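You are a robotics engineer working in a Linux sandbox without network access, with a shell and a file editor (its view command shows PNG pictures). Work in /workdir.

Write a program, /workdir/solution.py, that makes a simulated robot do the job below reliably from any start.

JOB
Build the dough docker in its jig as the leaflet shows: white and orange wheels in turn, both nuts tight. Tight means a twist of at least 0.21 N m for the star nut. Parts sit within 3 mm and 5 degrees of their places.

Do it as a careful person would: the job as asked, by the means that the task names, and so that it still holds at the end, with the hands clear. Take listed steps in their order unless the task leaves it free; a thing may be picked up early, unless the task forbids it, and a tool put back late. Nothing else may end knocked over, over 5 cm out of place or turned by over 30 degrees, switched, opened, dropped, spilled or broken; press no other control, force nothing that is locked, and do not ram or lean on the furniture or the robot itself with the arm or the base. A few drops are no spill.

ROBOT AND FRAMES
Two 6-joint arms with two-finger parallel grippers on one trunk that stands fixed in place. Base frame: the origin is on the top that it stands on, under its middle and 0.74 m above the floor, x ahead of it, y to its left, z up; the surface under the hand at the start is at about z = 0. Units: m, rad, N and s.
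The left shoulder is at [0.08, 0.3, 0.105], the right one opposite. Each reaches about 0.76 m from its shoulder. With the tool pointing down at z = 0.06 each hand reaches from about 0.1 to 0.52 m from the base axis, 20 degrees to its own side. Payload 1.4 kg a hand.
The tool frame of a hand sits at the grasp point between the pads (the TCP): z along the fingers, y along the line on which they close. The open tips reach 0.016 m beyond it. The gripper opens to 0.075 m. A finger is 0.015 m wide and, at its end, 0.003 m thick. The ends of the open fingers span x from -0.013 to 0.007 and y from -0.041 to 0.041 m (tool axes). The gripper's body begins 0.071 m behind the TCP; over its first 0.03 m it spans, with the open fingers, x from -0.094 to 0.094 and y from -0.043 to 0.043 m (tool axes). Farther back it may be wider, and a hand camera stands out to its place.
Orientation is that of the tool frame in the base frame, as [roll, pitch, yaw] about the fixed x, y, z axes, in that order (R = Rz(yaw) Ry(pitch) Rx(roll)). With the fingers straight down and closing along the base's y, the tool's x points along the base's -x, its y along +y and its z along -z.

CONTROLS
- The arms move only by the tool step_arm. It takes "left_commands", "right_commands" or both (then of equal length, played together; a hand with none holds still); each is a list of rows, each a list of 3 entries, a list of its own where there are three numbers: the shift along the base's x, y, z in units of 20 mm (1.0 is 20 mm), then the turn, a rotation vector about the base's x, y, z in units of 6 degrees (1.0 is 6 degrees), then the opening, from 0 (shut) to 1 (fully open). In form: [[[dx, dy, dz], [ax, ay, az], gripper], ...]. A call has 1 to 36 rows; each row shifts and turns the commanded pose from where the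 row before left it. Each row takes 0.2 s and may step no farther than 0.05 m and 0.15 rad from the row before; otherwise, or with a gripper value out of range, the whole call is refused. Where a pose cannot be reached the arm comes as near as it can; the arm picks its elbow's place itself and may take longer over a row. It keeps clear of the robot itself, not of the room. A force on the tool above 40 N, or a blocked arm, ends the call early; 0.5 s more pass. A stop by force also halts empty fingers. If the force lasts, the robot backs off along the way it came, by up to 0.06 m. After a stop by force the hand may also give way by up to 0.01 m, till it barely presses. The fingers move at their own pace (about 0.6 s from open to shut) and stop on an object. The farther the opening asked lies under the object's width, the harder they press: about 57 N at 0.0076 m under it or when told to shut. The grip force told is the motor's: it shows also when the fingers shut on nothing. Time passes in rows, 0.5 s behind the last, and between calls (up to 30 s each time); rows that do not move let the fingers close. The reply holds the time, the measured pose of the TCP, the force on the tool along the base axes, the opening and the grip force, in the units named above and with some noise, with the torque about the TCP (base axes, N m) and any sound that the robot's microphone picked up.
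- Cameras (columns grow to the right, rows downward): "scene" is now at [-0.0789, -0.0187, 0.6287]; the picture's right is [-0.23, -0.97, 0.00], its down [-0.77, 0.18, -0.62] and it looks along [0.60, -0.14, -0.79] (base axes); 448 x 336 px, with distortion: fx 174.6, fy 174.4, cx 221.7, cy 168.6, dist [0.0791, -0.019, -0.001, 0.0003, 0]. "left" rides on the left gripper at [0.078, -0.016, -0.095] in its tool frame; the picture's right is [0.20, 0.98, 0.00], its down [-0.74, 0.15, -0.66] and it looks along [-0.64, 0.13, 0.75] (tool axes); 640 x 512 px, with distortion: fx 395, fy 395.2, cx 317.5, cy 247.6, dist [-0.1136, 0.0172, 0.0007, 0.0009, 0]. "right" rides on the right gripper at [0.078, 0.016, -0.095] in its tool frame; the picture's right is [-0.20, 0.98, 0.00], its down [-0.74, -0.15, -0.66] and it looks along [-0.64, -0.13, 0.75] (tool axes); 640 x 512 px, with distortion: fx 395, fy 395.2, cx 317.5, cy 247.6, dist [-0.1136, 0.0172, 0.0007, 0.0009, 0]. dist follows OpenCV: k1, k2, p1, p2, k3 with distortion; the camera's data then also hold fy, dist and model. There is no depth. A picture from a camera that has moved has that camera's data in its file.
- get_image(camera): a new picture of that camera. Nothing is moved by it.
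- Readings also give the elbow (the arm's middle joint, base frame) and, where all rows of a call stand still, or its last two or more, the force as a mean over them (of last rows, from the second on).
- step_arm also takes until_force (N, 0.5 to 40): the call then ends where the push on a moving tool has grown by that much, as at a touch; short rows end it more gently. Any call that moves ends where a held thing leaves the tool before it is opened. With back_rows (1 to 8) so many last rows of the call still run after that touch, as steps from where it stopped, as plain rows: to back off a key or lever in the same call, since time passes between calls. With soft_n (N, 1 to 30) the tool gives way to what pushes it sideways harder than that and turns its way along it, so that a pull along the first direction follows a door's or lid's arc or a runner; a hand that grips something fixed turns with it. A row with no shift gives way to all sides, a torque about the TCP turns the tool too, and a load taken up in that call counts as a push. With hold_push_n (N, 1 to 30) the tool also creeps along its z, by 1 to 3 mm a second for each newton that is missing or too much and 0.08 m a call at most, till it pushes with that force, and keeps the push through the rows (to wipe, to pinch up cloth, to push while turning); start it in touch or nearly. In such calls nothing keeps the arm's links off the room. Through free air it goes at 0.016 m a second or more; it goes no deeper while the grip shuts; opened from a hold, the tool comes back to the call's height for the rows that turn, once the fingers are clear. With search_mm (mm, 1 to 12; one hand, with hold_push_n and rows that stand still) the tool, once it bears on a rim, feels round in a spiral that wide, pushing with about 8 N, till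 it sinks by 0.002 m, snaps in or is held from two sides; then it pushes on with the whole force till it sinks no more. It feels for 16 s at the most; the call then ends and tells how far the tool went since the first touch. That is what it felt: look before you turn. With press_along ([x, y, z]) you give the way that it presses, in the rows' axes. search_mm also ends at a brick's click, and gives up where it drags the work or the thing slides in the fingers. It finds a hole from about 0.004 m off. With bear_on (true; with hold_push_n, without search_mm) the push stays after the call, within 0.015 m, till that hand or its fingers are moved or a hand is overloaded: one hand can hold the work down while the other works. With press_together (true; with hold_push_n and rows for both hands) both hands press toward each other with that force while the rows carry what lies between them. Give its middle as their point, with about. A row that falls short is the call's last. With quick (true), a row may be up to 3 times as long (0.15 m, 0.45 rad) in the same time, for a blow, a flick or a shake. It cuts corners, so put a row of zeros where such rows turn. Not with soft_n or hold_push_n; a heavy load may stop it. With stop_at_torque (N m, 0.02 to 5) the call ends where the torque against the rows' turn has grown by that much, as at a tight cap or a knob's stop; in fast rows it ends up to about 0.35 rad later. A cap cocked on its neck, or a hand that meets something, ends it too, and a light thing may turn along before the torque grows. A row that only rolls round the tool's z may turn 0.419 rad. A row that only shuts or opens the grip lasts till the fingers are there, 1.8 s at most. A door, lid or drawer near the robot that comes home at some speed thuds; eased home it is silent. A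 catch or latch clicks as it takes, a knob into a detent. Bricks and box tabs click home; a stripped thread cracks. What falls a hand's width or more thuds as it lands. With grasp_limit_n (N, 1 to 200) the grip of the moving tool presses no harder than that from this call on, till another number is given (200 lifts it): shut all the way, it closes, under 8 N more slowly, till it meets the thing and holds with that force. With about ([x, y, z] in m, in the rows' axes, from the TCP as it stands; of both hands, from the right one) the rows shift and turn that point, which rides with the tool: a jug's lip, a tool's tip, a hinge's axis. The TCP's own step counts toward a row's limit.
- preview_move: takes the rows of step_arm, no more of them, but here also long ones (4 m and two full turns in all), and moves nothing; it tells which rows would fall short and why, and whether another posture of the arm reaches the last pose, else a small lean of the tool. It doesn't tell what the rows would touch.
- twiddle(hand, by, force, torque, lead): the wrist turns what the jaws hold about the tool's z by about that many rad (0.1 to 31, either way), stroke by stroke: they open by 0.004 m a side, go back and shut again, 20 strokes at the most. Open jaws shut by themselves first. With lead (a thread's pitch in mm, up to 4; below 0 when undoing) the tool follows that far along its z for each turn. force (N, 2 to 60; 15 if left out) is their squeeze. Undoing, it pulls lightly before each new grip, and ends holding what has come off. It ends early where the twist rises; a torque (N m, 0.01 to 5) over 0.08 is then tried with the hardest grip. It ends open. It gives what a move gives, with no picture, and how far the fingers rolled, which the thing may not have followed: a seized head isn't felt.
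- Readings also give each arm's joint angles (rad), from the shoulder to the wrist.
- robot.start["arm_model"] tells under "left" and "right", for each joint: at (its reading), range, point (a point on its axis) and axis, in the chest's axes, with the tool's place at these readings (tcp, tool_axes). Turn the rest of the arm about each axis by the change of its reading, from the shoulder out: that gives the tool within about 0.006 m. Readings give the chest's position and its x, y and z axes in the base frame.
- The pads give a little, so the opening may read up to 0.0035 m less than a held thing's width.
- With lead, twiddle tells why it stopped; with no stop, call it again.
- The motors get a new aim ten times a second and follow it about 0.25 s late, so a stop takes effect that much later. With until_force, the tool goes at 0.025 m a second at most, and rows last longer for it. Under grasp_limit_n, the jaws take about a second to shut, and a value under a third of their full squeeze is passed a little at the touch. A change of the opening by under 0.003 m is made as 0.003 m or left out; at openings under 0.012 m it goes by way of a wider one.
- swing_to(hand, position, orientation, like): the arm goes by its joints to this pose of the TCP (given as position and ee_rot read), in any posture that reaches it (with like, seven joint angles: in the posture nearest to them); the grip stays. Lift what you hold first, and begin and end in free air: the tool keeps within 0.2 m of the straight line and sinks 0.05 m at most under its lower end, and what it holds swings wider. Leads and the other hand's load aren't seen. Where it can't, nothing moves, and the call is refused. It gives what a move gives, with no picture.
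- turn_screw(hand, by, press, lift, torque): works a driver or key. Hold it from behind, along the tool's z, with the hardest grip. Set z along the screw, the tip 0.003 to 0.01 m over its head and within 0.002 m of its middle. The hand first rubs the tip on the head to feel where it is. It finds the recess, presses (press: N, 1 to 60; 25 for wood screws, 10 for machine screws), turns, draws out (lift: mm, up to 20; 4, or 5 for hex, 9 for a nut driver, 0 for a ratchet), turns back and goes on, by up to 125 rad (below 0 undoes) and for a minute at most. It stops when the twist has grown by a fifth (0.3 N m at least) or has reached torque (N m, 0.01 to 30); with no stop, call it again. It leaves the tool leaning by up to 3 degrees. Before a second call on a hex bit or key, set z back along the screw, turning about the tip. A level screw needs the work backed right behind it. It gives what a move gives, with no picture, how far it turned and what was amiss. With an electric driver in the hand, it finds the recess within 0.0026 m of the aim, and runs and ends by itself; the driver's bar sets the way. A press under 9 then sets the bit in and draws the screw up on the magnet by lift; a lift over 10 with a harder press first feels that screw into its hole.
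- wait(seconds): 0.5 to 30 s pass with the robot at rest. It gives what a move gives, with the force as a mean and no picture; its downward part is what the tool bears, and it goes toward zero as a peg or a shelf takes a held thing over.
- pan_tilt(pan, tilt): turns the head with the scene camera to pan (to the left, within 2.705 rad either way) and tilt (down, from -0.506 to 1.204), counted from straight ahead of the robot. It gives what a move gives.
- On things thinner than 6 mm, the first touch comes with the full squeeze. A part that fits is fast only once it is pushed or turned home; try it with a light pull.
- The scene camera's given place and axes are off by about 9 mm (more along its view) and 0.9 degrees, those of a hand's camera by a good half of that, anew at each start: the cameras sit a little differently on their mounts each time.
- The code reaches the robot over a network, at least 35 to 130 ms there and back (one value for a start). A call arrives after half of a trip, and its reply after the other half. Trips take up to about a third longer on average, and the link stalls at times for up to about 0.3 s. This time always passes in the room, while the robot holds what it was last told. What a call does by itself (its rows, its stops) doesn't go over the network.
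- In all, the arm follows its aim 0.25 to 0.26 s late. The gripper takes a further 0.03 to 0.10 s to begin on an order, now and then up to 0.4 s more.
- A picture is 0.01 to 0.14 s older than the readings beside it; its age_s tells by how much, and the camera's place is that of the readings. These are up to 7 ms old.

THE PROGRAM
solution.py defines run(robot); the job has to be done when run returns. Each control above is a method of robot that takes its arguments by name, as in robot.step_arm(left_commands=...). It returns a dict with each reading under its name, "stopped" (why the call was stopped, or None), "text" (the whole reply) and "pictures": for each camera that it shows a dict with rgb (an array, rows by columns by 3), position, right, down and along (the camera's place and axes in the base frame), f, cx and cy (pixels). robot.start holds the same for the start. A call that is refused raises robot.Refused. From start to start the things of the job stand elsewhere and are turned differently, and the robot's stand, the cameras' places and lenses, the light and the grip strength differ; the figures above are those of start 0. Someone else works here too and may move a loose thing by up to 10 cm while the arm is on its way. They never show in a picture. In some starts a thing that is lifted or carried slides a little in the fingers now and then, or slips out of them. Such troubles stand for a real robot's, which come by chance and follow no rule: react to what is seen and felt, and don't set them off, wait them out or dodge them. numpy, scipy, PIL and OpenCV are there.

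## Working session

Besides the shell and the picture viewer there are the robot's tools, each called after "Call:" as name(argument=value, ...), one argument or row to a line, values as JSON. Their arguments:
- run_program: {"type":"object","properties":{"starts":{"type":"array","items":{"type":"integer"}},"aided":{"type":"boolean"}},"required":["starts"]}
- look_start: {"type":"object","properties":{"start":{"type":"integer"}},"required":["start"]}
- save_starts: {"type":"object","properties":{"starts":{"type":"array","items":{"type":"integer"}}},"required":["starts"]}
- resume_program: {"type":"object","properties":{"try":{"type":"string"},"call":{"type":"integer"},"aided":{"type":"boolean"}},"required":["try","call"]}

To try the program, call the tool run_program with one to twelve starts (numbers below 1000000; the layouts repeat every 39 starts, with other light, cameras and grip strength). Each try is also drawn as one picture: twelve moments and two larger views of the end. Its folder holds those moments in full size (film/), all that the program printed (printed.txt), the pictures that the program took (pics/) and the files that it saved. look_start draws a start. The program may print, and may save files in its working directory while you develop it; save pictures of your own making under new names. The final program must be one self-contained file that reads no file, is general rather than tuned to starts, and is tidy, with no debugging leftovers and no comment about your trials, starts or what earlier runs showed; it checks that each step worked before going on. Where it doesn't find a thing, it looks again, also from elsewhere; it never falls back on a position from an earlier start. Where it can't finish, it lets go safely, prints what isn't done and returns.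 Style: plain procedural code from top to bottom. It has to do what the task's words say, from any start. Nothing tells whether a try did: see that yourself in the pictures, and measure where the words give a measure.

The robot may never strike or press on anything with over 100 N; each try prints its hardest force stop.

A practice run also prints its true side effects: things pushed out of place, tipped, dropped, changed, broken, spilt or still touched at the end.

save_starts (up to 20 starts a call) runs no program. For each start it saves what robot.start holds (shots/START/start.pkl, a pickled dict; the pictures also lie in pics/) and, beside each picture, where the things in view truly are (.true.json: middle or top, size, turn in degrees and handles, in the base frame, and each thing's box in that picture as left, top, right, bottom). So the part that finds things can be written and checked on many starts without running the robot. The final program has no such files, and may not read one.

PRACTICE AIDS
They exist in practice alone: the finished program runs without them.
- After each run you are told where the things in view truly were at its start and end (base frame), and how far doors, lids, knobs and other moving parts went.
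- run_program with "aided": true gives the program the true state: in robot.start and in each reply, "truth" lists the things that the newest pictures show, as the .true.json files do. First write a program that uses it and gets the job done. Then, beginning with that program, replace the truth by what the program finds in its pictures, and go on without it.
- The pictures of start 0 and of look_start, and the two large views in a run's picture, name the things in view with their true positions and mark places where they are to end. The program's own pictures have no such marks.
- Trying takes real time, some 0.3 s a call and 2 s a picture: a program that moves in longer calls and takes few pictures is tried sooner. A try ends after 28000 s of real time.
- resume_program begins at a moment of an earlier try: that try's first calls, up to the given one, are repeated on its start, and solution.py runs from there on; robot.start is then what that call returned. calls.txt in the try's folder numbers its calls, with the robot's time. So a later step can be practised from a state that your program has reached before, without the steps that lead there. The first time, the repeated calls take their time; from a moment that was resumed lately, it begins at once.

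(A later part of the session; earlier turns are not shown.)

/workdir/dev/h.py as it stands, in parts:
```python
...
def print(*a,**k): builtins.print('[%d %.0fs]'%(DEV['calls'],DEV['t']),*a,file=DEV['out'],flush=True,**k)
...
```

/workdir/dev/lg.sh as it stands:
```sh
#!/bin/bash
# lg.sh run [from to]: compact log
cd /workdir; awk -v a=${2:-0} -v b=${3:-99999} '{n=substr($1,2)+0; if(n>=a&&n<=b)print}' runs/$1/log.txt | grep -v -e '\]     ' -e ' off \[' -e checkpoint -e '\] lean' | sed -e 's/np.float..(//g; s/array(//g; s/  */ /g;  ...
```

Call:
run_program(
  starts=[1,2,4,10,13,18,22,26],
  aided=true,
)

```text
start 1: the program ran to its end; ended at 1964 s after 876 calls; force stops 0; side effects: none; picture: runs/033_start1/film.png
truly, at the start (base frame, m): long bolt middle [0.265, -0.205, 0.083], turned -90.0 degrees; side arm middle [0.234, 0.02, 0.004], turned -61.0 degrees; long bolt middle [0.31, -0.205, 0.083], turned -90.0 degrees; side arm middle [0.267, -0.081, 0.004], turned 28.0 degrees; pin wheel middle [0.164, 0.191, 0.011], turned -109.0 degrees; pin wheel middle [0.421, 0.327, 0.011], turned 100.0 degrees; pin wheel middle [0.366, 0.154, 0.011], turned 117.0 degrees; pin wheel middle [0.458, 0.19, 0.011], turned 4.0 degrees; docker handle middle [0.422, -0.205, 0.078], turned -90.0 degrees; star nut middle [0.454, -0.084, 0.008], turned 141.0 degrees; star nut middle [0.524, -0.291, 0.008], turned 97.0 degrees; bolt rack middle [0.325, -0.205, 0.035], turned -90.0 degrees; hopper middle [0.39, -0.415, 0.023], turned -90.0 degrees; burr housing middle [0.27, -0.4, 0.019], turned -90.0 degrees; bridge middle [0.48, -0.485, 0.005], turned -90.0 degrees; thumb nut middle [0.38, -0.52, 0.007], turned -90.0 degrees
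truly, at the end (base frame, m): long bolt middle [0.162, 0.039, 0.006], turned 110.0 degrees; side arm middle [0.234, 0.02, 0.004], turned -61.0 degrees; long bolt middle [0.37, 0.03, 0.085], turned -91.0 degrees; side arm middle [0.267, -0.081, 0.004], turned 28.0 degrees; pin wheel middle [0.248, 0.207, 0.011], turned 95.0 degrees; pin wheel middle [0.164, 0.191, 0.011], turned -109.0 degrees; docker handle middle [0.422, -0.205, 0.078], turned -90.0 degrees; star nut middle [0.454, -0.084, 0.008], turned 141.0 degrees; star nut middle [0.524, -0.291, 0.008], turned 97.0 degrees; burr housing middle [0.27, -0.4, 0.019], turned -90.0 degrees; flour bin middle [0.276, -0.505, 0.023], turned -90.0 degrees; hopper middle [0.39, -0.415, 0.023], turned -90.0 degrees; thumb nut middle [0.38, -0.52, 0.007], turned -90.0 degrees; bolt rack middle [0.325, -0.205, 0.035], turned -90.0 degrees; bridge middle [0.48, -0.485, 0.005], turned -90.0 degrees
left 1
calls 876 sim 1964 real 1811 cpu 419 MB 314

start 2: the program ran to its end; ended at 806 s after 357 calls; force stops 0; side effects: none; picture: runs/033_start2/film.png
truly, at the start (base frame, m): long bolt middle [0.211, 0.154, 0.083], turned -77.0 degrees; side arm middle [0.26, 0.325, 0.004], turned -101.0 degrees; long bolt middle [0.255, 0.164, 0.083], turned -77.0 degrees; side arm middle [0.47, 0.099, 0.004], turned 5.0 degrees; pin wheel middle [0.125, 0.384, 0.011], turned 74.0 degrees; pin wheel middle [0.199, 0.726, 0.011], turned -120.0 degrees; pin wheel middle [0.51, 0.658, 0.011], turned -133.0 degrees; pin wheel middle [0.22, 0.436, 0.011], turned -96.0 degrees; pin wheel middle [0.404, 0.564, 0.011], turned 69.0 degrees; docker handle middle [0.364, 0.189, 0.078], turned -77.0 degrees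; star nut middle [0.27, 0.526, 0.008], turned 22.0 degrees; star nut middle [0.311, 0.635, 0.008], turned 23.0 degrees; thumb nut middle [0.38, -0.12, 0.007], turned -90.0 degrees; ring burr middle [0.318, -0.46, 0.012], turned -90.0 degrees; grain mill leaflet middle [0.634, -0.25, 0.133], turned -90.0 degrees; spindle middle [0.415, -0.522, 0.081], turned -90.0 degrees
truly, at the end (base frame, m): long bolt middle [0.37, 0.43, 0.085], turned 0.0 degrees; side arm middle [0.26, 0.325, 0.004], turned -101.0 degrees; long bolt middle [0.315, 0.43, 0.085], turned 0.0 degrees; side arm middle [0.47, 0.099, 0.004], turned 5.0 degrees; pin wheel middle [0.125, 0.384, 0.011], turned 74.0 degrees; pin wheel middle [0.199, 0.726, 0.011], turned -120.0 degrees; pin wheel middle [0.51, 0.658, 0.011], turned -133.0 degrees; pin wheel middle [0.22, 0.436, 0.011], turned -96.0 degrees; pin wheel middle [0.41, 0.565, 0.011], turned 69.0 degrees; docker handle middle [0.364, 0.189, 0.078], turned -77.0 degrees; star nut middle [0.27, 0.526, 0.008], turned 22.0 degrees; star nut middle [0.311, 0.635, 0.008], turned 23.0 degrees; spindle middle [0.415, -0.522, 0.081], turned -90.0 degrees; spindle holder middle [0.415, -0.522, 0.015], turned -90.0 degrees; bolt rack middle [0.27, 0.167, 0.035], turned -77.0 degrees; sieve frame middle [0.33, -0.685, 0.02], turned -90.0 degrees
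left 0
calls 357 sim 806 real 752 cpu 135 MB 278

start 4: the program ran to its end; ended at 372 s after 150 calls; force stops 0; side effects: none; picture: runs/033_start4/film.png
truly, at the start (base frame, m): long bolt middle [0.18, 0.097, 0.083], turned -86.0 degrees; side arm middle [0.428, 0.169, 0.004], turned -24.0 degrees; long bolt middle [0.225, 0.1, 0.083], turned -86.0 degrees; side arm middle [0.49, 0.041, 0.004], turned -132.0 degrees; pin wheel middle [0.165, 0.357, 0.011], turned -32.0 degrees; pin wheel middle [0.273, 0.561, 0.011], turned -39.0 degrees; pin wheel middle [0.522, 0.599, 0.011], turned -121.0 degrees; pin wheel middle [0.398, 0.499, 0.011], turned -153.0 degrees; docker handle middle [0.337, 0.107, 0.078], turned -87.0 degrees; star nut middle [0.443, 0.238, 0.008], turned -35.0 degrees; star nut middle [0.261, 0.457, 0.008], turned 175.0 degrees; thumb nut middle [0.38, -0.22, 0.007], turned -90.0 degrees; bridge middle [0.48, -0.185, 0.005], turned -90.0 degrees; hopper middle [0.39, -0.115, 0.023], turned -90.0 degrees; grain mill leaflet middle [0.634, -0.35, 0.133], turned -90.0 degrees; bolt rack middle [0.24, 0.101, 0.035], turned -86.0 degrees
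truly, at the end (base frame, m): long bolt middle [0.37, 0.33, 0.085], turned 0.0 degrees; side arm middle [0.428, 0.169, 0.004], turned -24.0 degrees; long bolt middle [0.315, 0.33, 0.085], turned -90.0 degrees; side arm middle [0.49, 0.041, 0.004], turned -132.0 degrees; pin wheel middle [0.165, 0.357, 0.011], turned -32.0 degrees; pin wheel middle [0.273, 0.561, 0.011], turned -39.0 degrees; pin wheel middle [0.522, 0.599, 0.011], turned -121.0 degrees; pin wheel middle [0.398, 0.499, 0.011], turned -153.0 degrees; pin wheel middle [0.103, 0.454, 0.011], turned 53.0 degrees; docker handle middle [0.337, 0.107, 0.078], turned -87.0 degrees; star nut middle [0.443, 0.238, 0.008], turned -35.0 degrees; star nut middle [0.261, 0.457, 0.008], turned 175.0 degrees; ring burr middle [0.318, -0.56, 0.012], turned -90.0 degrees; spindle middle [0.415, -0.622, 0.081], turned -90.0 degrees; flour bin middle [0.276, -0.205, 0.023], turned -90.0 degrees; spindle holder middle [0.415, -0.622, 0.015], turned -90.0 degrees
left 0
calls 150 sim 372 real 345 cpu 35 MB 257

start 10: the program ran to its end; ended at 1187 s after 506 calls; force stops 0; side effects: none; picture: runs/033_start10/film.png
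truly, at the start (base frame, m): long bolt middle [0.312, -0.332, 0.083], turned -99.0 degrees; side arm middle [0.389, -0.211, 0.004], turned 46.0 degrees; long bolt middle [0.356, -0.339, 0.083], turned -99.0 degrees; side arm middle [0.22, -0.394, 0.004], turned -56.0 degrees; pin wheel middle [0.241, -0.161, 0.011], turned 46.0 degrees; pin wheel middle [0.227, -0.054, 0.011], turned -55.0 degrees; pin wheel middle [0.317, 0.196, 0.011], turned 161.0 degrees; pin wheel middle [0.42, 0.048, 0.011], turned 132.0 degrees; pin wheel middle [0.154, 0.108, 0.011], turned -142.0 degrees; docker handle middle [0.467, -0.357, 0.078], turned -99.0 degrees; star nut middle [0.312, 0.075, 0.008], turned 97.0 degrees; star nut middle [0.465, -0.19, 0.008], turned -122.0 degrees; bolt rack middle [0.371, -0.342, 0.035], turned -99.0 degrees; dough docker leaflet middle [0.634, -0.07, 0.133], turned -90.0 degrees; hopper middle [0.39, -0.515, 0.023], turned -90.0 degrees; burr housing middle [0.27, -0.5, 0.019], turned -90.0 degrees
truly, at the end (base frame, m): long bolt middle [0.37, -0.07, 0.085], turned -90.0 degrees; side arm middle [0.389, -0.211, 0.004], turned 46.0 degrees; long bolt middle [0.315, -0.07, 0.085], turned 90.0 degrees; side arm middle [0.22, -0.394, 0.004], turned -56.0 degrees; pin wheel middle [0.165, -0.119, 0.011], turned 46.0 degrees; pin wheel middle [0.227, -0.054, 0.011], turned -55.0 degrees; pin wheel middle [0.317, 0.196, 0.011], turned 161.0 degrees; pin wheel middle [0.42, 0.048, 0.011], turned 132.0 degrees; pin wheel middle [0.154, 0.108, 0.011], turned -142.0 degrees; docker handle middle [0.467, -0.357, 0.078], turned -99.0 degrees; star nut middle [0.312, 0.075, 0.008], turned 97.0 degrees; star nut middle [0.465, -0.19, 0.008], turned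 -122.0 degrees; burr housing middle [0.27, -0.5, 0.019], turned -90.0 degrees; bolt rack middle [0.371, -0.342, 0.035], turned -99.0 degrees; hopper middle [0.39, -0.515, 0.023], turned -90.0 degrees; flour bin middle [0.276, -0.605, 0.023], turned -90.0 degrees
left 0
calls 506 sim 1187 real 1113 cpu 210 MB 301

start 13: the program ran to its end; ended at 365 s after 149 calls; force stops 0; side effects: none; picture: runs/033_start13/film.png
truly, at the start (base frame, m): long bolt middle [0.202, 0.186, 0.083], turned -79.0 degrees; side arm middle [0.346, 0.09, 0.004], turned -27.0 degrees; long bolt middle [0.246, 0.194, 0.083], turned -79.0 degrees; side arm middle [0.472, 0.266, 0.004], turned 119.0 degrees; pin wheel middle [0.249, 0.609, 0.011], turned -166.0 degrees; pin wheel middle [0.205, 0.474, 0.011], turned -55.0 degrees; pin wheel middle [0.362, 0.559, 0.011], turned -88.0 degrees; pin wheel middle [0.194, 0.381, 0.011], turned -63.0 degrees; pin wheel middle [0.411, 0.672, 0.011], turned 63.0 degrees; docker handle middle [0.356, 0.216, 0.078], turned -79.0 degrees; star nut middle [0.438, 0.517, 0.008], turned 142.0 degrees; star nut middle [0.469, 0.344, 0.008], turned -24.0 degrees; thumb nut middle [0.38, -0.12, 0.007], turned -90.0 degrees; ring burr middle [0.318, -0.46, 0.012], turned -90.0 degrees; grain mill leaflet middle [0.634, -0.25, 0.133], turned -90.0 degrees; spindle middle [0.415, -0.522, 0.081], turned -90.0 degrees
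truly, at the end (base frame, m): long bolt middle [0.315, 0.43, 0.085], turned 0.0 degrees; side arm middle [0.346, 0.09, 0.004], turned -27.0 degrees; long bolt middle [0.37, 0.43, 0.085], turned -89.0 degrees; side arm middle [0.472, 0.266, 0.004], turned 119.0 degrees; pin wheel middle [0.249, 0.609, 0.011], turned -166.0 degrees; pin wheel middle [0.205, 0.474, 0.011], turned -55.0 degrees; pin wheel middle [0.362, 0.559, 0.011], turned -88.0 degrees; pin wheel middle [0.194, 0.381, 0.011], turned -63.0 degrees; pin wheel middle [0.411, 0.672, 0.011], turned 63.0 degrees; docker handle middle [0.356, 0.216, 0.078], turned -79.0 degrees; star nut middle [0.438, 0.517, 0.008], turned 142.0 degrees; star nut middle [0.469, 0.344, 0.008], turned -24.0 degrees; spindle middle [0.415, -0.522, 0.081], turned -90.0 degrees; spindle holder middle [0.415, -0.522, 0.015], turned -90.0 degrees; bolt rack middle [0.261, 0.197, 0.035], turned -79.0 degrees; sieve frame middle [0.33, -0.685, 0.02], turned -90.0 degrees
left 0
calls 149 sim 365 real 342 cpu 38 MB 264

start 18: the program ran to its end; ended at 2003 s after 905 calls; force stops 4, the hardest at 41 N; side effects: none; picture: runs/033_start18/film.png
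truly, at the start (base frame, m): long bolt middle [0.165, -0.106, 0.083], turned -95.0 degrees; side arm middle [0.516, -0.265, 0.004], turned -114.0 degrees; long bolt middle [0.21, -0.109, 0.083], turned -95.0 degrees; pin wheel middle [0.24, 0.086, 0.011], turned 127.0 degrees; pin wheel middle [0.17, 0.297, 0.011], turned -168.0 degrees; pin wheel middle [0.389, 0.232, 0.011], turned 150.0 degrees; pin wheel middle [0.476, 0.176, 0.011], turned -5.0 degrees; pin wheel middle [0.295, 0.227, 0.011], turned 39.0 degrees; docker handle middle [0.322, -0.118, 0.078], turned -95.0 degrees; star nut middle [0.147, 0.055, 0.008], turned 126.0 degrees; hopper middle [0.39, -0.415, 0.023], turned -90.0 degrees; bridge middle [0.48, -0.485, 0.005], turned -90.0 degrees; thumb nut middle [0.38, -0.52, 0.007], turned -90.0 degrees; bolt rack middle [0.225, -0.11, 0.035], turned -95.0 degrees; dough docker leaflet middle [0.634, 0.03, 0.133], turned -90.0 degrees; grain mill leaflet middle [0.634, -0.65, 0.133], turned -90.0 degrees
truly, at the end (base frame, m): long bolt middle [0.245, 0.199, 0.006], turned 140.0 degrees; long bolt middle [0.37, 0.03, 0.085], turned -89.0 degrees; side arm middle [0.446, -0.053, 0.004], turned -166.0 degrees; pin wheel middle [0.24, 0.086, 0.011], turned 127.0 degrees; pin wheel middle [0.17, 0.297, 0.011], turned -168.0 degrees; pin wheel middle [0.389, 0.232, 0.011], turned 150.0 degrees; pin wheel middle [0.476, 0.176, 0.011], turned -5.0 degrees; pin wheel middle [0.295, 0.227, 0.011], turned 39.0 degrees; star nut middle [0.147, 0.055, 0.008], turned 126.0 degrees; flour bin middle [0.276, -0.505, 0.023], turned -90.0 degrees; hopper middle [0.39, -0.415, 0.023], turned -90.0 degrees; thumb nut middle [0.38, -0.52, 0.007], turned -90.0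 degrees; bridge middle [0.48, -0.485, 0.005], turned -90.0 degrees; bolt rack middle [0.225, -0.11, 0.035], turned -95.0 degrees
left 1
calls 905 sim 2003 real 1837 cpu 416 MB 340

start 22: the program ran to its end; ended at 502 s after 222 calls; force stops 0; side effects: none; picture: runs/033_start22/film.png
truly, at the start (base frame, m): long bolt middle [0.289, -0.207, 0.083], turned -87.0 degrees; side arm middle [0.244, -0.302, 0.004], turned 169.0 degrees; long bolt middle [0.334, -0.204, 0.083], turned -87.0 degrees; side arm middle [0.462, -0.339, 0.004], turned 29.0 degrees; pin wheel middle [0.175, -0.053, 0.011], turned 65.0 degrees; pin wheel middle [0.501, 0.245, 0.011], turned 81.0 degrees; pin wheel middle [0.333, 0.219, 0.011], turned -171.0 degrees; docker handle middle [0.446, -0.197, 0.078], turned -87.0 degrees; star nut middle [0.09, -0.047, 0.008], turned 46.0 degrees; star nut middle [0.394, 0.15, 0.008], turned -74.0 degrees; bolt rack middle [0.349, -0.203, 0.035], turned -87.0 degrees; hopper middle [0.39, -0.515, 0.023], turned -90.0 degrees; burr housing middle [0.27, -0.5, 0.019], turned -90.0 degrees; dough docker leaflet middle [0.634, -0.07, 0.133], turned -90.0 degrees; bridge middle [0.48, -0.585, 0.005], turned -90.0 degrees; thumb nut middle [0.38, -0.62, 0.007], turned -90.0 degrees
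truly, at the end (base frame, m): long bolt middle [0.315, -0.07, 0.085], turned -90.0 degrees; side arm middle [0.244, -0.302, 0.004], turned 169.0 degrees; long bolt middle [0.37, -0.07, 0.085], turned -90.0 degrees; side arm middle [0.462, -0.339, 0.004], turned 29.0 degrees; pin wheel middle [0.175, -0.053, 0.011], turned 65.0 degrees; pin wheel middle [0.501, 0.245, 0.011], turned 81.0 degrees; pin wheel middle [0.333, 0.219, 0.011], turned -171.0 degrees; pin wheel middle [0.371, 0.047, 0.011], turned 135.0 degrees; pin wheel middle [0.479, 0.02, 0.011], turned -45.0 degrees; docker handle middle [0.446, -0.197, 0.078], turned -87.0 degrees; star nut middle [0.394, 0.15, 0.008], turned -74.0 degrees; burr housing middle [0.27, -0.5, 0.019], turned -90.0 degrees; hopper middle [0.39, -0.515, 0.023], turned -90.0 degrees; flour bin middle [0.276, -0.605, 0.023], turned -90.0 degrees; bolt rack middle [0.349, -0.203, 0.035], turned -87.0 degrees; thumb nut middle [0.38, -0.62, 0.007], turned -90.0 degrees
left 0
calls 222 sim 502 real 448 cpu 57 MB 321

start 26: the program ran to its end; ended at 1561 s after 668 calls; force stops 4, the hardest at 43 N; side effects: none; picture: runs/033_start26/film.png
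truly, at the start (base frame, m): long bolt middle [0.235, -0.189, 0.083], turned -80.0 degrees; side arm middle [0.453, 0.119, 0.004], turned 173.0 degrees; long bolt middle [0.279, -0.181, 0.083], turned -80.0 degrees; side arm middle [0.26, -0.074, 0.004], turned 115.0 degrees; pin wheel middle [0.362, 0.189, 0.011], turned -16.0 degrees; pin wheel middle [0.198, 0.023, 0.011], turned 149.0 degrees; pin wheel middle [0.273, 0.303, 0.011], turned 19.0 degrees; pin wheel middle [0.274, 0.203, 0.011], turned 111.0 degrees; pin wheel middle [0.442, -0.079, 0.011], turned 136.0 degrees; docker handle middle [0.39, -0.163, 0.078], turned -81.0 degrees; star nut middle [0.128, -0.075, 0.008], turned 133.0 degrees; star nut middle [0.372, -0.28, 0.008], turned 55.0 degrees; hopper middle [0.39, -0.415, 0.023], turned -90.0 degrees; bolt rack middle [0.294, -0.179, 0.035], turned -80.0 degrees; bridge middle [0.48, -0.485, 0.005], turned -90.0 degrees; thumb nut middle [0.38, -0.52, 0.007], turned -90.0 degrees
truly, at the end (base frame, m): long bolt middle [0.37, 0.03, 0.085], turned -90.0 degrees; side arm middle [0.453, 0.119, 0.004], turned 173.0 degrees; long bolt middle [0.315, 0.03, 0.085], turned -90.0 degrees; side arm middle [0.258, -0.075, 0.004], turned 114.0 degrees; pin wheel middle [0.362, 0.189, 0.011], turned -16.0 degrees; pin wheel middle [0.198, 0.023, 0.011], turned 149.0 degrees; pin wheel middle [0.273, 0.303, 0.011], turned 19.0 degrees; pin wheel middle [0.274, 0.203, 0.011], turned 111.0 degrees; pin wheel middle [0.442, -0.079, 0.011], turned 136.0 degrees; docker handle middle [0.39, -0.163, 0.078], turned -81.0 degrees; star nut middle [0.128, -0.075, 0.008], turned 133.0 degrees; star nut middle [0.372, -0.28, 0.008], turned 55.0 degrees;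 burr housing middle [0.27, -0.4, 0.019], turned -90.0 degrees; flour bin middle [0.276, -0.505, 0.023], turned -90.0 degrees; hopper middle [0.39, -0.415, 0.023], turned -90.0 degrees; thumb nut middle [0.38, -0.52, 0.007], turned -90.0 degrees
left 0
calls 668 sim 1561 real 1438 cpu 301 MB 344
```

```bash
cd /workdir; cat > dev/rl.sh <<'EOF'
#!/bin/bash
# rl.sh run: recovery-level log
cd /workdir; W=${W:-130} dev/lg.sh $1 $2 $3 | grep -E '^\[' | grep -v -E '\] (pushed|touch|over|pocket|corner|ring|tip |tips|pecked|entered|down|refused swing|!! stopped stopped|found|wide|jig|inspect)' 
EOF
chmod +x dev/rl.sh; for s in 1 18; do echo "=== $s"; dev/rl.sh 033_start$s | grep -A200 -m1 DROPPED | head -70; done
```

```text
=== 1
[176] DROPPED bolt [362.62 27.55 21.21] 0.00
[177] The bolt has slipped out of the fingers.
[192] look around
[265] fallen? bolt [0.45 -0.79 0.02] 7 [0.36 0.32 0.38 0.45 0.39 0.39]
[265] fallen? bolt [0.24 -0.89 0.02] 6 [0.36 0.32 0.38 0.45 0.39 0.39 0.37 0.49 0.4 0.46 0.51 0.41]
[265] fallen? bolt [0.26 -0.4 0.02] 6 [0.36 0.32 0.38 0.45 0.39 0.39 0.37 0.49 0.4 0.46 0.51 0.41 0.22 0.21 0.2 0.25 0.23 0.23]
[265] fallen? bolt [0.47 -0.51 0.02] 5 [0.36 0.32 0.38 0.45 0.39 0.39 0.37 0.49 0.4 0.46 0.51 0.41 0.22 0.21 0.2 0.25 0.23 0.23 0.
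[265] fallen? bolt [0.23 -0.77 0.02] 5 [0.36 0.32 0.38 0.45 0.39 0.39 0.37 0.49 0.4 0.46 0.51 0.41 0.22 0.21 0.2 0.25 0.23 0.23 0.
[265] lies at [244.88 -856.54 36.35] [0. 0.83 0.55]
[265] look around
[337] fallen? bolt [0.26 -0.4 0.02] 6 [0.17 0.2 0.21 0.17 0.22 0.2]
[337] fallen? bolt [0.47 -0.45 0.02] 5 [0.17 0.2 0.21 0.17 0.22 0.2 0.37 0.48 0.46 0.34 0.32 0.34]
[337] fallen? bolt [0.23 -0.77 0.02] 5 [0.17 0.2 0.21 0.17 0.22 0.2 0.37 0.48 0.46 0.34 0.32 0.34 0.24 0.44 0.24 0.41 0.42 0.43]
[337] fallen? bolt [0.45 -0.78 0.02] 5 [0.17 0.2 0.21 0.17 0.22 0.2 0.37 0.48 0.46 0.34 0.32 0.34 0.24 0.44 0.24 0.41 0.42 0.43 0.
[337] fallen? bolt [0.24 -0.89 0.02] 4 [0.17 0.2 0.21 0.17 0.22 0.2 0.37 0.48 0.46 0.34 0.32 0.34 0.24 0.44 0.24 0.41 0.42 0.43 0.
[337] lies at [246.37 -842.96 55.17] [-0.01 0.77 0.64]
[337] move aside bolt [0.25 -0.9] inf left False
[337] STEP bolt None 1 cost 0.7 right (44.0), 16.0))
[341] located bolt (0.71, [0.03, 0.02, 0.07, -0.57, 0.07, -0.]))
[346] at grip [-0.12 -0.31 -0.25 -0.17 0.47 0.07]
[349] in hand 0.74 0.74 [-1. 0.97 -0.14 0.64 0.38 0.15]
[353] in hand 0.61 0.61 [-13.29 -4.03 14.79 -0.57 4.72 1.3]
[360] bolt in [-1.32 0.27 -0.45 0.19 -0.01 0.17] [-4.1 -4. -1.8 0.01 -0.02 0.]
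[369] move aside bolt [0.25 -0.9] inf left False
[369] STEP bolt None 0 cost inf None None
[369] look around
[442] fallen? bolt [0.43 0.1 0.02] 9 [0.57 0.57 0.55 0.41 0.4 0.39]
[442] fallen? bolt [0.26 -0.4 0.02] 7 [0.57 0.57 0.55 0.41 0.4 0.39 0.16 0.2 0.22 0.25 0.27 0.27]
[442] fallen? bolt [0.45 -0.78 0.02] 6 [0.57 0.57 0.55 0.41 0.4 0.39 0.16 0.2 0.22 0.25 0.27 0.27 0.31 0.29 0.3 0.4 0.32 0.35]
[442] fallen? bolt [0.23 -0.77 0.02] 5 [0.57 0.57 0.55 0.41 0.4 0.39 0.16 0.2 0.22 0.25 0.27 0.27 0.31 0.29 0.3 0.4 0.32 0.35 0.38
[442] fallen? bolt [0.24 -0.89 0.02] 5 [0.57 0.57 0.55 0.41 0.4 0.39 0.16 0.2 0.22 0.25 0.27 0.27 0.31 0.29 0.3 0.4 0.32 0.35 0.38
[442] lies at [435.55 104.83 18.4] [0.69 0.69 -0.2]
[442] move aside bolt [0.38 0.05] 14.65 left [0.19 -0.03]
[449] located bolt (0.73, [-2.17, -0.87, 0.95, 0.02, 0.54, -0.3]))
[456] at grip [-0.46 -0.8 0.69 -0.19 0.07 0.02]
[459] in hand 0.52 0.52 [0.16 -0.19 0.1 -0.32 -0.21 0.04]
[463] in hand 0.77 0.77 [0.82 0.01 -0.18 -0.06 -0.8 0.39]
[467] move aside bolt [0.19 -0.03] 1.91 left [0.14 0.04]
[471] located bolt None
[471] move aside bolt [0.19 -0.03] 1.91 left [0.14 0.04]
[475] located bolt None
[475] STEP bolt None 1 cost inf None None
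[475] look around
[547] fallen? bolt [0.16 0.03 0.02] 8 [0.58 0.56 0.6 0.4 0.4 0.46]
[547] fallen? bolt [0.45 -0.79 0.02] 6 [0.58 0.56 0.6 0.4 0.4 0.46 0.34 0.34 0.33 0.34 0.38 0.39]
[547] fallen? bolt [0.24 -0.89 0.02] 5 [0.58 0.56 0.6 0.4 0.4 0.46 0.34 0.34 0.33 0.34 0.38 0.39 0.41 0.33 0.52 0.52 0.54 0.47]
[547] fallen? bolt [0.47 -0.45 0.02] 4 [0.58 0.56 0.6 0.4 0.4 0.46 0.34 0.34 0.33 0.34 0.38 0.39 0.41 0.33 0.52 0.52 0.54 0.47 0.2
[547] fallen? bolt [0.23 -0.77 0.02] 4 [0.58 0.56 0.6 0.4 0.4 0.46 0.34 0.34 0.33 0.34 0.38 0.39 0.41 0.33 0.52 0.52 0.54 0.47 0.2
[547] lies at [154.53 37.92 8.52] [-0.35 0.94 -0.07]
[547] move aside bolt [0.18 -0.03] 2.33 left [0.14 0.04]
[553] located bolt None
[553] move aside bolt [0.18 -0.03] 2.33 left [0.14 0.04]
[557] located bolt None
[557] STEP bolt None 2 cost inf None None
[557] look around
[629] fallen? bolt [0.45 -0.78 0.02] 7 [0.31 0.27 0.34 0.42 0.41 0.43]
[629] fallen? bolt [0.24 -0.89 0.02] 6 [0.31 0.27 0.34 0.42 0.41 0.43 0.4 0.46 0.43 0.49 0.49 0.51]
[629] fallen? bolt [0.47 -0.47 0.02] 6 [0.31 0.27 0.34 0.42 0.41 0.43 0.4 0.46 0.43 0.49 0.49 0.51 0.35 0.34 0.35 0.42 0.41 0.42]
[629] fallen? bolt [0.16 0.04 0.02] 5 [0.31 0.27 0.34 0.42 0.41 0.43 0.4 0.46 0.43 0.49 0.49 0.51 0.35 0.34 0.35 0.42 0.41 0.42 0.
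[629] fallen? bolt [0.23 -0.77 0.02] 4 [0.31 0.27 0.34 0.42 0.41 0.43 0.4 0.46 0.43 0.49 0.49 0.51 0.35 0.34 0.35 0.42 0.41 0.42 0
[629] lies at [154.84 38.25 8.8] [-0.35 0.94 -0.07]
[629] move aside bolt [0.18 -0.03] 2.33 left [0.14 0.04]
[635] located bolt None
[635] move aside bolt [0.18 -0.03] 2.33 left [0.14 0.04]
[639] located bolt None
[639] STEP bolt None 3 cost inf None None
[639] look around
[711] fallen? bolt [0.16 0.04 0.02] 7 [0.34 0.4 0.5 0.47 0.45 0.5]
[711] fallen? bolt [0.23 -0.77 0.02] 5 [0.34 0.4 0.5 0.47 0.45 0.5 0.4 0.38 0.44 0.35 0.46 0.46]
[711] fallen? bolt [0.24 -0.89 0.02] 5 [0.34 0.4 0.5 0.47 0.45 0.5 0.4 0.38 0.44 0.35 0.46 0.46 0.48 0.46 0.41 0.43 0.39 0.44]
=== 18
[168] DROPPED bolt [298. 2.78 86.92] 0.0
[170] The bolt has slipped out of the fingers.
[186] look around
[258] fallen? bolt [0.37 0. 0.02] 10 [0.76 0.78 0.78 0.58 0.54 0.6]
[258] fallen? bolt [0.46 -0.78 0.02] 5 [0.76 0.78 0.78 0.58 0.54 0.6 0.13 0.23 0.23 0.24 0.19 0.22]
[258] fallen? bolt [0.25 -0.88 0.02] 4 [0.76 0.78 0.78 0.58 0.54 0.6 0.13 0.23 0.23 0.24 0.19 0.22 0.44 0.45 0.47 0.5 0.49 0.49]
[258] fallen? bolt [0.47 -0.45 0.02] 4 [0.76 0.78 0.78 0.58 0.54 0.6 0.13 0.23 0.23 0.24 0.19 0.22 0.44 0.45 0.47 0.5 0.49 0.49 0.
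[258] fallen? bolt [0.39 -0.41 0.02] 4 [0.76 0.78 0.78 0.58 0.54 0.6 0.13 0.23 0.23 0.24 0.19 0.22 0.44 0.45 0.47 0.5 0.49 0.49 0.
[258] lies at [383.03 -0.45 23.37] [1. -0.04 -0.04]
[258] look around
[330] fallen? bolt [0.37 0. 0.02] 10 [0.8 0.81 0.81 0.59 0.55 0.44]
[330] fallen? bolt [0.46 -0.77 0.02] 5 [0.8 0.81 0.81 0.59 0.55 0.44 0.37 0.38 0.41 0.41 0.36 0.45]
[330] fallen? bolt [0.25 -0.88 0.02] 4 [0.8 0.81 0.81 0.59 0.55 0.44 0.37 0.38 0.41 0.41 0.36 0.45 0.42 0.43 0.38 0.5 0.46 0.46]
[330] fallen? bolt [0.24 -0.76 0.02] 3 [0.8 0.81 0.81 0.59 0.55 0.44 0.37 0.38 0.41 0.41 0.36 0.45 0.42 0.43 0.38 0.5 0.46 0.46 0.
[330] fallen? bolt [0.27 -0.4 0.02] 3 [0.8 0.81 0.81 0.59 0.55 0.44 0.37 0.38 0.41 0.41 0.36 0.45 0.42 0.43 0.38 0.5 0.46 0.46 0.4
[330] lies at [383.38 -0.57 24.39] [1. -0.04 -0.04]
[330] move aside bolt [0.31 0.] 14.94 left [0.22 0.2]
[336] located bolt (0.68, [0.32, 0.17, -0.83, -0.11, -0.27, 0.01]))
[342] at grip [-0.52 -0.42 0.25 0.23 -0.25 -0.12]
[345] in hand 0.85 0.85 [0.73 1.59 0.03 0.75 -0.4 0.19]
[348] in hand 0.65 0.65 [-0.08 5.03 1.86 2.29 -0.01 0.13]
[352] move aside bolt [0.22 0.2] 5.43 left [0.3 0.14]
[356] located bolt None
[356] STEP bolt None 1 cost 0.9 right (44.0), 16.0))
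[362] located bolt (0.71, [0.07, -0.03, 0.15, -0.17, 0.31, -0.]))
[366] at grip [0.74 0.27 -0.17 -0.03 0.36 0.16]
[369] in hand 0.81 0.81 [0.04 0.32 0.37 0.19 -0.02 0.81]
[373] in hand 0.87 0.87 [-0.01 0.22 0.98 0.17 -0.1 0.49]
[380] bolt in [-1.74 -0.68 -1.53 -0.08 0.24 0.15] [-3. -3.8 -1.3 -0.02 -0.08 -0.03]
[389] move aside bolt [0.22 0.2] 5.43 left [0.3 0.14]
[396] located bolt None
[396] STEP bolt None 0 cost inf None None
[396] look around
[468] fallen? bolt [0.27 0.17 0.02] 12 [0.49 0.49 0.48 0.28 0.33 0.37]
[468] fallen? bolt [0.25 -0.88 0.02] 4 [0.49 0.49 0.48 0.28 0.33 0.37 0.41 0.51 0.51 0.5 0.52 0.47]
[468] fallen? bolt [0.46 -0.77 0.02] 4 [0.49 0.49 0.48 0.28 0.33 0.37 0.41 0.51 0.51 0.5 0.52 0.47 0.24 0.21 0.26 0.22 0.17 0.17]
[468] fallen? bolt [0.47 -0.46 0.02] 4 [0.49 0.49 0.48 0.28 0.33 0.37 0.41 0.51 0.51 0.5 0.52 0.47 0.24 0.21 0.26 0.22 0.17 0.17 0
[468] fallen? bolt [0.24 -0.76 0.02] 3 [0.49 0.49 0.48 0.28 0.33 0.37 0.41 0.51 0.51 0.5 0.52 0.47 0.24 0.21 0.26 0.22 0.17 0.17 0
[468] lies at [247.51 -839.22 28.73] [-0.09 0.9 0.41]
[468] move aside bolt [0.25 -0.91] inf left False
[468] move aside bolt [0.25 -0.91] inf left False
[468] STEP bolt None 1 cost inf None None
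[468] look around
[540] fallen? bolt [0.27 0.17 0.02] 11 [0.45 0.47 0.49 0.26 0.34 0.32]
[540] fallen? bolt [0.46 -0.78 0.02] 5 [0.45 0.47 0.49 0.26 0.34 0.32 0.25 0.26 0.19 0.21 0.25 0.31]
[540] fallen? bolt [0.25 -0.89 0.02] 4 [0.45 0.47 0.49 0.26 0.34 0.32 0.25 0.26 0.19 0.21 0.25 0.31 0.32 0.36 0.38 0.41 0.43 0.43]
[540] fallen? bolt [0.27 -0.4 0.02] 4 [0.45 0.47 0.49 0.26 0.34 0.32 0.25 0.26 0.19 0.21 0.25 0.31 0.32 0.36 0.38 0.41 0.43 0.43 0
[540] fallen? bolt [0.24 -0.76 0.02] 3 [0.45 0.47 0.49 0.26 0.34 0.32 0.25 0.26 0.19 0.21 0.25 0.31 0.32 0.36 0.38 0.41 0.43 0.43 
[540] lies at [240.71 -754.63 31.27] [0. 0.93 0.36]
[540] move aside bolt [0.24 -0.82] 0.60 right [0.18 -0.54]
[544] cut short: time_s: 1245.0
[547] cut short: time_s: 1249.6
[548] NO ROUTE right [-0.93 0.56 -0.51 1.25 0.33 0.48] [-1.15 0.65 -0.47 1.06 -0.17 0.39] take
[548] move aside bolt [0.24 -0.82] 0.60 right [0.18 -0.54]
[551] cut short: time_s: 1255.2
[554] cut short: time_s: 1259.8
[555] NO ROUTE right [-0.93 0.56 -0.51 1.24 0.34 0.49] [-1.15 0.65 -0.47 1.06 -0.17 0.39] take
[555] STEP bolt None 2 cost inf None None
[555] look around
[557] !! stopped in row 7 (right hand): the held thing left the tool; the commanded pose is now the measured one
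[557] cut short: time_s: 1263.5
[630] fallen? bolt [0.27 0.17 0.02] 9 [0.51 0.53 0.51 0.27 0.33 0.26]
[630] fallen? bolt [0.45 -0.78 0.02] 5 [0.51 0.53 0.51 0.27 0.33 0.26 0.27 0.38 0.37 0.36 0.34 0.33]
[630] fallen? bolt [0.25 -0.88 0.02] 4 [0.51 0.53 0.51 0.27 0.33 0.26 0.27 0.38 0.37 0.36 0.34 0.33 0.46 0.45 0.47 0.5 0.48 0.48]
[630] fallen? bolt [0.38 -0.42 0.02] 4 [0.51 0.53 0.51 0.27 0.33 0.26 0.27 0.38 0.37 0.36 0.34 0.33 0.46 0.45 0.47 0.5 0.48 0.48 0
[630] fallen? bolt [0.26 -0.4 0.02] 3 [0.51 0.53 0.51 0.27 0.33 0.26 0.27 0.38 0.37 0.36 0.34 0.33 0.46 0.45 0.47 0.5 0.48 0.48 0.
[630] lies at [277.93 163.49 7.17] [0.84 -0.53 -0.04]
[630] move aside bolt [0.21 0.2] 7.59 left [0.3 0.14]
[636] located bolt None
[636] move aside bolt [0.21 0.2] 7.59 left [0.3 0.14]
```

```bash
cd /workdir; for s in 2 4 10 13 22 26; do echo "=== $s"; W=110 dev/rl.sh 033_start$s | grep -A200 -m1 DROPPED | grep -v -e 'fallen?' -e 'at grip' | head -48; done
```

```text
=== 2
[99] DROPPED bolt [367.39 405.6 54.] 0.0
[101] The bolt has slipped out of the fingers.
[117] look around
[153] lies at [380.69 491.64 26.6] [0.12 0.99 0.01]
[153] look around
[189] lies at [381.13 491.2 26.86] [0.11 0.99 0.01]
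[189] move aside bolt [0.37 0.42] 12.17 left [0.12 0.49]
[193] located bolt (0.54, [0.01, 0.26, -0.89, 0.52, -0.01, -0.01]))
[202] in hand 0.72 0.72 [1.09 -0.4 0.02 -0.18 -0.41 0.73]
[204] !! stopped in row 6 (left hand): the held thing left the tool; the commanded pose is now the measured on
[204] cut short: time_s: 498.2
[208] The bolt has slipped out of the fingers.
[208] STEP bolt None 1 cost 1.2 left (-60.0), 16.0))
[212] located bolt (0.63, [0.02, -0.01, -0.26, 0.04, -0.14, 0.]))
[219] in hand 0.83 0.83 [-0.06 -0.2 0.69 0.03 0.12 -0.34]
[223] in hand 0.88 0.88 [0.15 -0.09 0.81 -0.08 -0.02 0.15]
[229] bolt in [-0.17 0.28 0.73 -0.03 0.08 0.09] [-2.8 -2.5 0.2 0.07 0.01 0.04]
[237] move aside bolt [0.37 0.42] 12.66 left [0.12 0.49]
[241] located bolt None
[241] STEP bolt None 0 cost inf None None
[241] look around
[241] detour 1 1
[277] lies at [351.86 525.88 15.73] [0.06 0.98 -0.16]
[277] move aside bolt [0.35 0.45] 13.15 left [0.12 0.49]
[282] located bolt (0.51, [0.06, -4.64, 0.15, -1.35, 0.18, -0.24]))
[292] in hand 0.82 0.82 [0.01 0.24 0.35 0.05 -0.26 0.09]
[295] in hand 0.84 0.84 [0.13 0.1 0.37 -0.02 -0.32 0.08]
[299] move aside bolt [0.12 0.49] 4.57 left [0.18 0.56]
[303] located bolt (0.63, [-0.23, -1.67, -0.91, -0.32, 0. , 0.04]))
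[310] in hand 0.75 0.75 [-0.09 0.47 0.01 0.36 0.09 0.02]
[313] in hand 0.66 0.66 [-0.24 0.42 0.01 0.32 0.13 -0.03]
[317] STEP bolt None 1 cost 0.9 left (44.0), 16.0))
[321] located bolt (0.69, [-0.06, 0.05, -0.27, 0.29, -0.38, -0.]))
[331] in hand 0.74 0.74 [-1.39 -1.14 0.38 -0.59 0.54 1.7]
[335] in hand 0.89 0.89 [-1.43 -0.9 0.55 -0.31 0.46 2.22]
[343] bolt in [-0.22 -0.46 0.77 0.11 0.18 -0.] [-2.4 -0.5 0.4 0.06 -0.02 0.08]
=== 4
[94] DROPPED bolt [178.62 101.45 14.21] 0.00
[95] in hand 0.60 0.60 [0.72 1.12 -0.56 1.04 -0.39 1.21]
[97] in hand 0.81 0.81 [0.28 1.4 -0.25 0.84 -0.27 -0.18]
[101] in hand 0.82 0.82 [0.27 1.48 -0.16 0.82 -0.29 0.15]
[108] bolt in [0.19 0.49 -0.45 0.1 -0.25 0.03] [-2.9 -0.8 -0.1 0.03 -0.03 0.07]
[117] STEP bolt None 0 cost 0.8 left (-60.0), 16.0))
[121] located bolt (0.68, [-0.02, -0.02, -0.5 , -0.15, 0.08, 0.]))
[128] in hand 0.81 0.81 [-0.18 1.4 0.79 0.91 -0.04 -0.21]
[132] in hand 0.84 0.84 [-0.32 1.37 0.92 0.78 -0.05 -0.36]
[139] bolt in [-0.41 0.37 0.55 0.29 0.1 -0.06] [-2.7 -1.5 0.2 0.01 -0.01 0.02]
=== 10
[172] DROPPED bolt [385.22 -279.33 77.71] 0.0
[174] The bolt has slipped out of the fingers.
[189] look around
[262] lies at [300.74 -270.6 5.71] [-0.99 0.11 -0.03]
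[262] look around
[334] lies at [299.75 -268.57 7.17] [-0.99 0.11 -0.01]
[334] move aside bolt [0.37 -0.28] 1.95 right [0.3 -0.2]
[338] located bolt None
[338] STEP bolt None 1 cost 1.2 right (-0.0), 20.0))
[342] located bolt (0.6, [-0. , 0.08, 0.02, -0.94, -1.38, -0.]))
[351] in hand 0.82 0.82 [-3.8 2.98 0.56 1.22 1.83 -0.51]
[355] in hand 0.83 0.83 [-0.36 0.05 0.4 -0.01 -0.22 -0.16]
[363] bolt in [-0.58 -0.66 1.49 0.08 -0.14 -0.17] [-3.1 -1.6 0.7 0.05 -0.01 0.06]
[372] move aside bolt [0.37 -0.28] 1.19 right [0.3 -0.2]
[377] located bolt None
[377] STEP bolt None 0 cost inf None None
[377] look around
[449] lies at [301.19 -270.62 6.02] [-0.99 0.1 -0.02]
[449] move aside bolt [0.38 -0.28] 1.23 right [0.28 -0.2]
[453] located bolt (0.58, [0.69, -0.93, 4.21, 0.01, -0.56, 0.2]))
[462] in hand 0.52 0.52 [-0.42 -0.64 -0.11 -0.07 -0.25 -0.25]
[462] detour 2 2
[466] in hand 0.55 0.55 [-0.15 -0.52 -0.66 -0.19 -0.44 -0.52]
[470] STEP bolt None 1 cost 1.2 right (-31.0), 16.0))
[474] located bolt (0.7, [-0.02, -0.05, 0.01, -0.45, 0.05, 0.]))
[481] in hand 0.83 0.83 [0.44 1.82 -0.04 0.71 0.08 3.02]
[485] in hand 0.78 0.78 [0.15 2.19 0.28 0.66 -0.07 3.04]
[494] bolt in [-2.39 0.76 1.93 0.14 0.3 -0.11] [-2.7 -3.9 0.2 0.04 -0.01 0.08]
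=== 13
[97] DROPPED bolt [356.61 431.47 24.56] 0.00
[98] in hand 0.85 0.85 [-1.73 -0.42 -0.7 -0.23 0.83 0.24]
[105] bolt in [-0.71 -0.9 0.23 0.11 0.02 0.17] [-2.3 -2.8 0.1 0.03 -0.03 0.07]
[114] STEP bolt None 0 cost 0.9 left (-31.0), 16.0))
[119] located bolt (0.73, [0. , -0.02, 0.07, 0.25, 0.34, 0.]))
[127] in hand 0.81 0.81 [1.04 -0.23 0.32 0.12 -0.22 -0.56]
[131] in hand 0.86 0.86 [0.82 -0.49 0.51 -0.37 -0.39 -1.16]
[138] bolt in [-0.84 0.01 0.22 0.26 -0.04 0.01] [-0.8 -1.2 -0.3 0.06 -0.08 0.01]
=== 22
[162] DROPPED bolt [318.35 -206.15 28.98] 0.00
[163] in hand 0.73 0.73 [2.04 1.13 0.34 0.45 -1.05 -0.77]
[165] in hand 0.85 0.85 [-0.53 1.33 -0.33 0.52 0.37 -1.13]
[169] in hand 0.85 0.85 [-0.73 1.33 0.17 0.53 0.15 0.09]
[176] bolt in [-0.61 0.55 -0.55 0.07 0.28 -0.13] [-2.9 -3.4 -1.3 0.06 0.02 0.05]
[185] STEP bolt None 0 cost 0.6 right (44.0), 16.0))
[189] located bolt (0.88, [0.04, 0.03, 0.16, -0.34, -0.42, -0.]))
[197] in hand 0.80 0.80 [-1.03 1.19 0.87 0.43 0.8 0.47]
[201] in hand 0.85 0.85 [-1.17 1.09 1.1 0.57 0.55 0.48]
[210] bolt in [-2.51 -0.01 0.21 -0.02 0.42 0.28] [-3.2 -2.2 -1.1 0.07 0.04 0.]
=== 26
[179] DROPPED bolt [373.15 36.2 21.7] 0.0
[180] The bolt has slipped out of the fingers.
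[195] look around
[268] lies at [365.72 -48.74 16.04] [-0.64 -0.75 -0.17]
[268] look around
[340] lies at [252.34 -753.69 35.18] [-0.01 0.93 0.36]
[340] move aside bolt [0.25 -0.82] 0.24 right [0.18 -0.54]
[344] cut short: time_s: 850.5
[347] cut short: time_s: 855.0
[348] NO ROUTE right [-0.86 0.54 -0.45 1.17 0.24 0.49] [-1.11 0.61 -0.42 1.06 -0.17 0.42] take
[348] STEP bolt None 1 cost 1.7 right (44.0), 16.0))
[351] !! stopped in row 7 (right hand): the held thing left the tool; the commanded pose is now the measured o
[351] cut short: time_s: 860.1
[355] located bolt (0.72, [0.05, -0.05, 0.04, 0.52, -0.09, -0.]))
[363] in hand 0.85 0.85 [-0.58 0.32 -0.04 -0.22 0.38 0.8]
[367] in hand 0.87 0.87 [-0.59 0.19 0.08 -0.2 0.23 0.17]
[373] bolt in [-0.31 0.44 0.11 0.31 -0.11 0.03] [-4.9 -3.1 -2. 0.03 -0.07 -0.08]
[382] move aside bolt [0.25 -0.82] 0.24 right [0.18 -0.54]
[386] cut short: time_s: 942.8
[389] cut short: time_s: 947.3
[390] NO ROUTE right [-0.81 0.55 -0.46 1.03 0.35 0.58] [-1.11 0.61 -0.42 1.06 -0.17 0.42] take
[390] STEP bolt None 0 cost inf None None
[390] look around
[462] lies at [262.36 -836.87 43.67] [0.01 -0.84 -0.55]
[462] move aside bolt [0.26 -0.77] inf left False
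[462] move aside bolt [0.26 -0.77] inf left False
[462] STEP bolt None 1 cost inf None None
[462] look around
[534] lies at [365.02 -49.15 16.11] [-0.65 -0.74 -0.17]
[534] move aside bolt [0.41 0.01] 2.46 right [0.39 -0.38]
[538] located bolt None
[538] move aside bolt [0.41 0.01] 2.46 right [0.39 -0.38]
[542] located bolt None
[542] STEP bolt None 2 cost inf None None
[542] look around
[614] lies at [365.18 -49.74 14.71] [-0.64 -0.75 -0.14]
[614] move aside bolt [0.41 0.01] 2.42 right [0.32 -0.42]
[618] located bolt (0.59, [-0.17, 1.68, 0.63, 1.98, -0. , -0.66]))
[625] in hand 0.75 0.75 [0.24 0.43 -0.27 -0.07 -0.2 -1.98]
[625] detour 3 2
[629] in hand 0.72 0.72 [3.25 0.61 0.01 -0.05 -1.78 2.97]
[633] STEP bolt None 3 cost 1.5 right (-135.0), 20.0))
[637] located bolt (0.61, [-0.03, 0.03, -0.37, 0.04, -0.08, 0.]))
[645] in hand 0.81 0.81 [0.52 -0.24 -0.42 0.14 -0.11 -0.51]
[649] in hand 0.85 0.85 [0.34 -0.29 -0.33 0.06 0.06 -0.32]
[656] bolt in [0.86 0.27 0.42 -0.05 -0.02 -0.04] [-3. -2.3 0. 0.05 -0.09 0.01]
```

```bash
cd /workdir; ls runs/033_start1/v_01[7-9]*.jpg | head -8; cat dev/mont.py; python3 - <<'EOF'
import pickle,glob
for r,a,b in (('033_start1',176,193),):
    for f in sorted(glob.glob(f'/workdir/runs/{r}/p/*.pkl')):
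        n=int(f[-8:-4])
        if a<=n<=b:
            p=pickle.load(open(f,'rb')); print(n,[(t['centre'],t['tilt']) for t in p['truth'] or [] if t['name']=='long bolt'])
EOF
python3 dev/mont.py /tmp/m.png 4 0.42 0 runs/033_start1/v_0{184,188,471,553}.jpg runs/033_start18/v_0{356,396}.jpg runs/033_start10/v_0{338,377}.jpg runs/033_start26/v_0{538,618}.jpg runs/033_start2/v_0{193,202}.jpg
```

```text
runs/033_start1/v_0171.jpg
runs/033_start1/v_0182.jpg
runs/033_start1/v_0186.jpg
runs/033_start1/v_0189.jpg
runs/033_start1/v_0192.jpg
runs/033_start1/v_0198.jpg
import sys,cv2,numpy as np
# usage: mont.py out cols scale flip files...
out,cols,sc,flip=sys.argv[1],int(sys.argv[2]),float(sys.argv[3]),int(sys.argv[4])
ims=[]
for f in sys.argv[5:]:
    im=cv2.imread(f)
    if flip: im=im[::-1,::-1].copy()
    im=cv2.resize(im,None,fx=sc,fy=sc,interpolation=cv2.INTER_CUBIC if sc>1 else cv2.INTER_AREA)
    cv2.putText(im,'/'.join(f.split('/')[-3::2])[:-4],(3,14),0,0.45,(0,255,255),1); ims.append(im)
H=max(i.shape[0] for i in ims);W=max(i.shape[1] for i in ims)
ims=[cv2.copyMakeBorder(i,0,H-i.shape[0],0,W-i.shape[1],cv2.BORDER_CONSTANT) for i in ims]
while len(ims)%cols: ims.append(np.zeros_like(ims[0]))
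cv2.imwrite(out,np.vstack([np.hstack(ims[i:i+cols]) for i in range(0,len(ims),cols)]))
182 [([0.265, -0.205, 0.083], 0), ([0.359, 0.023, 0.085], 11)]
186 [([0.265, -0.205, 0.083], 0), ([0.359, 0.023, 0.085], 11)]
189 [([0.265, -0.205, 0.083], 0), ([0.359, 0.023, 0.085], 11)]
192 [([0.265, -0.205, 0.083], 0), ([0.359, 0.023, 0.085], 11)][ WARN:0@0.007] global loadsave.cpp:275 findDecoder imread_('runs/033_start1/v_0184.jpg'): can't open/read file: check file path/integrity
Traceback (most recent call last):
  File "/workdir/dev/mont.py", line 8, in <module>
    im=cv2.resize(im,None,fx=sc,fy=sc,interpolation=cv2.INTER_CUBIC if sc>1 else cv2.INTER_AREA)
cv2.error: OpenCV(4.12.0) /io/opencv/modules/imgproc/src/resize.cpp:4208: error: (-215:Assertion failed) !ssize.empty() in function 'resize'
```

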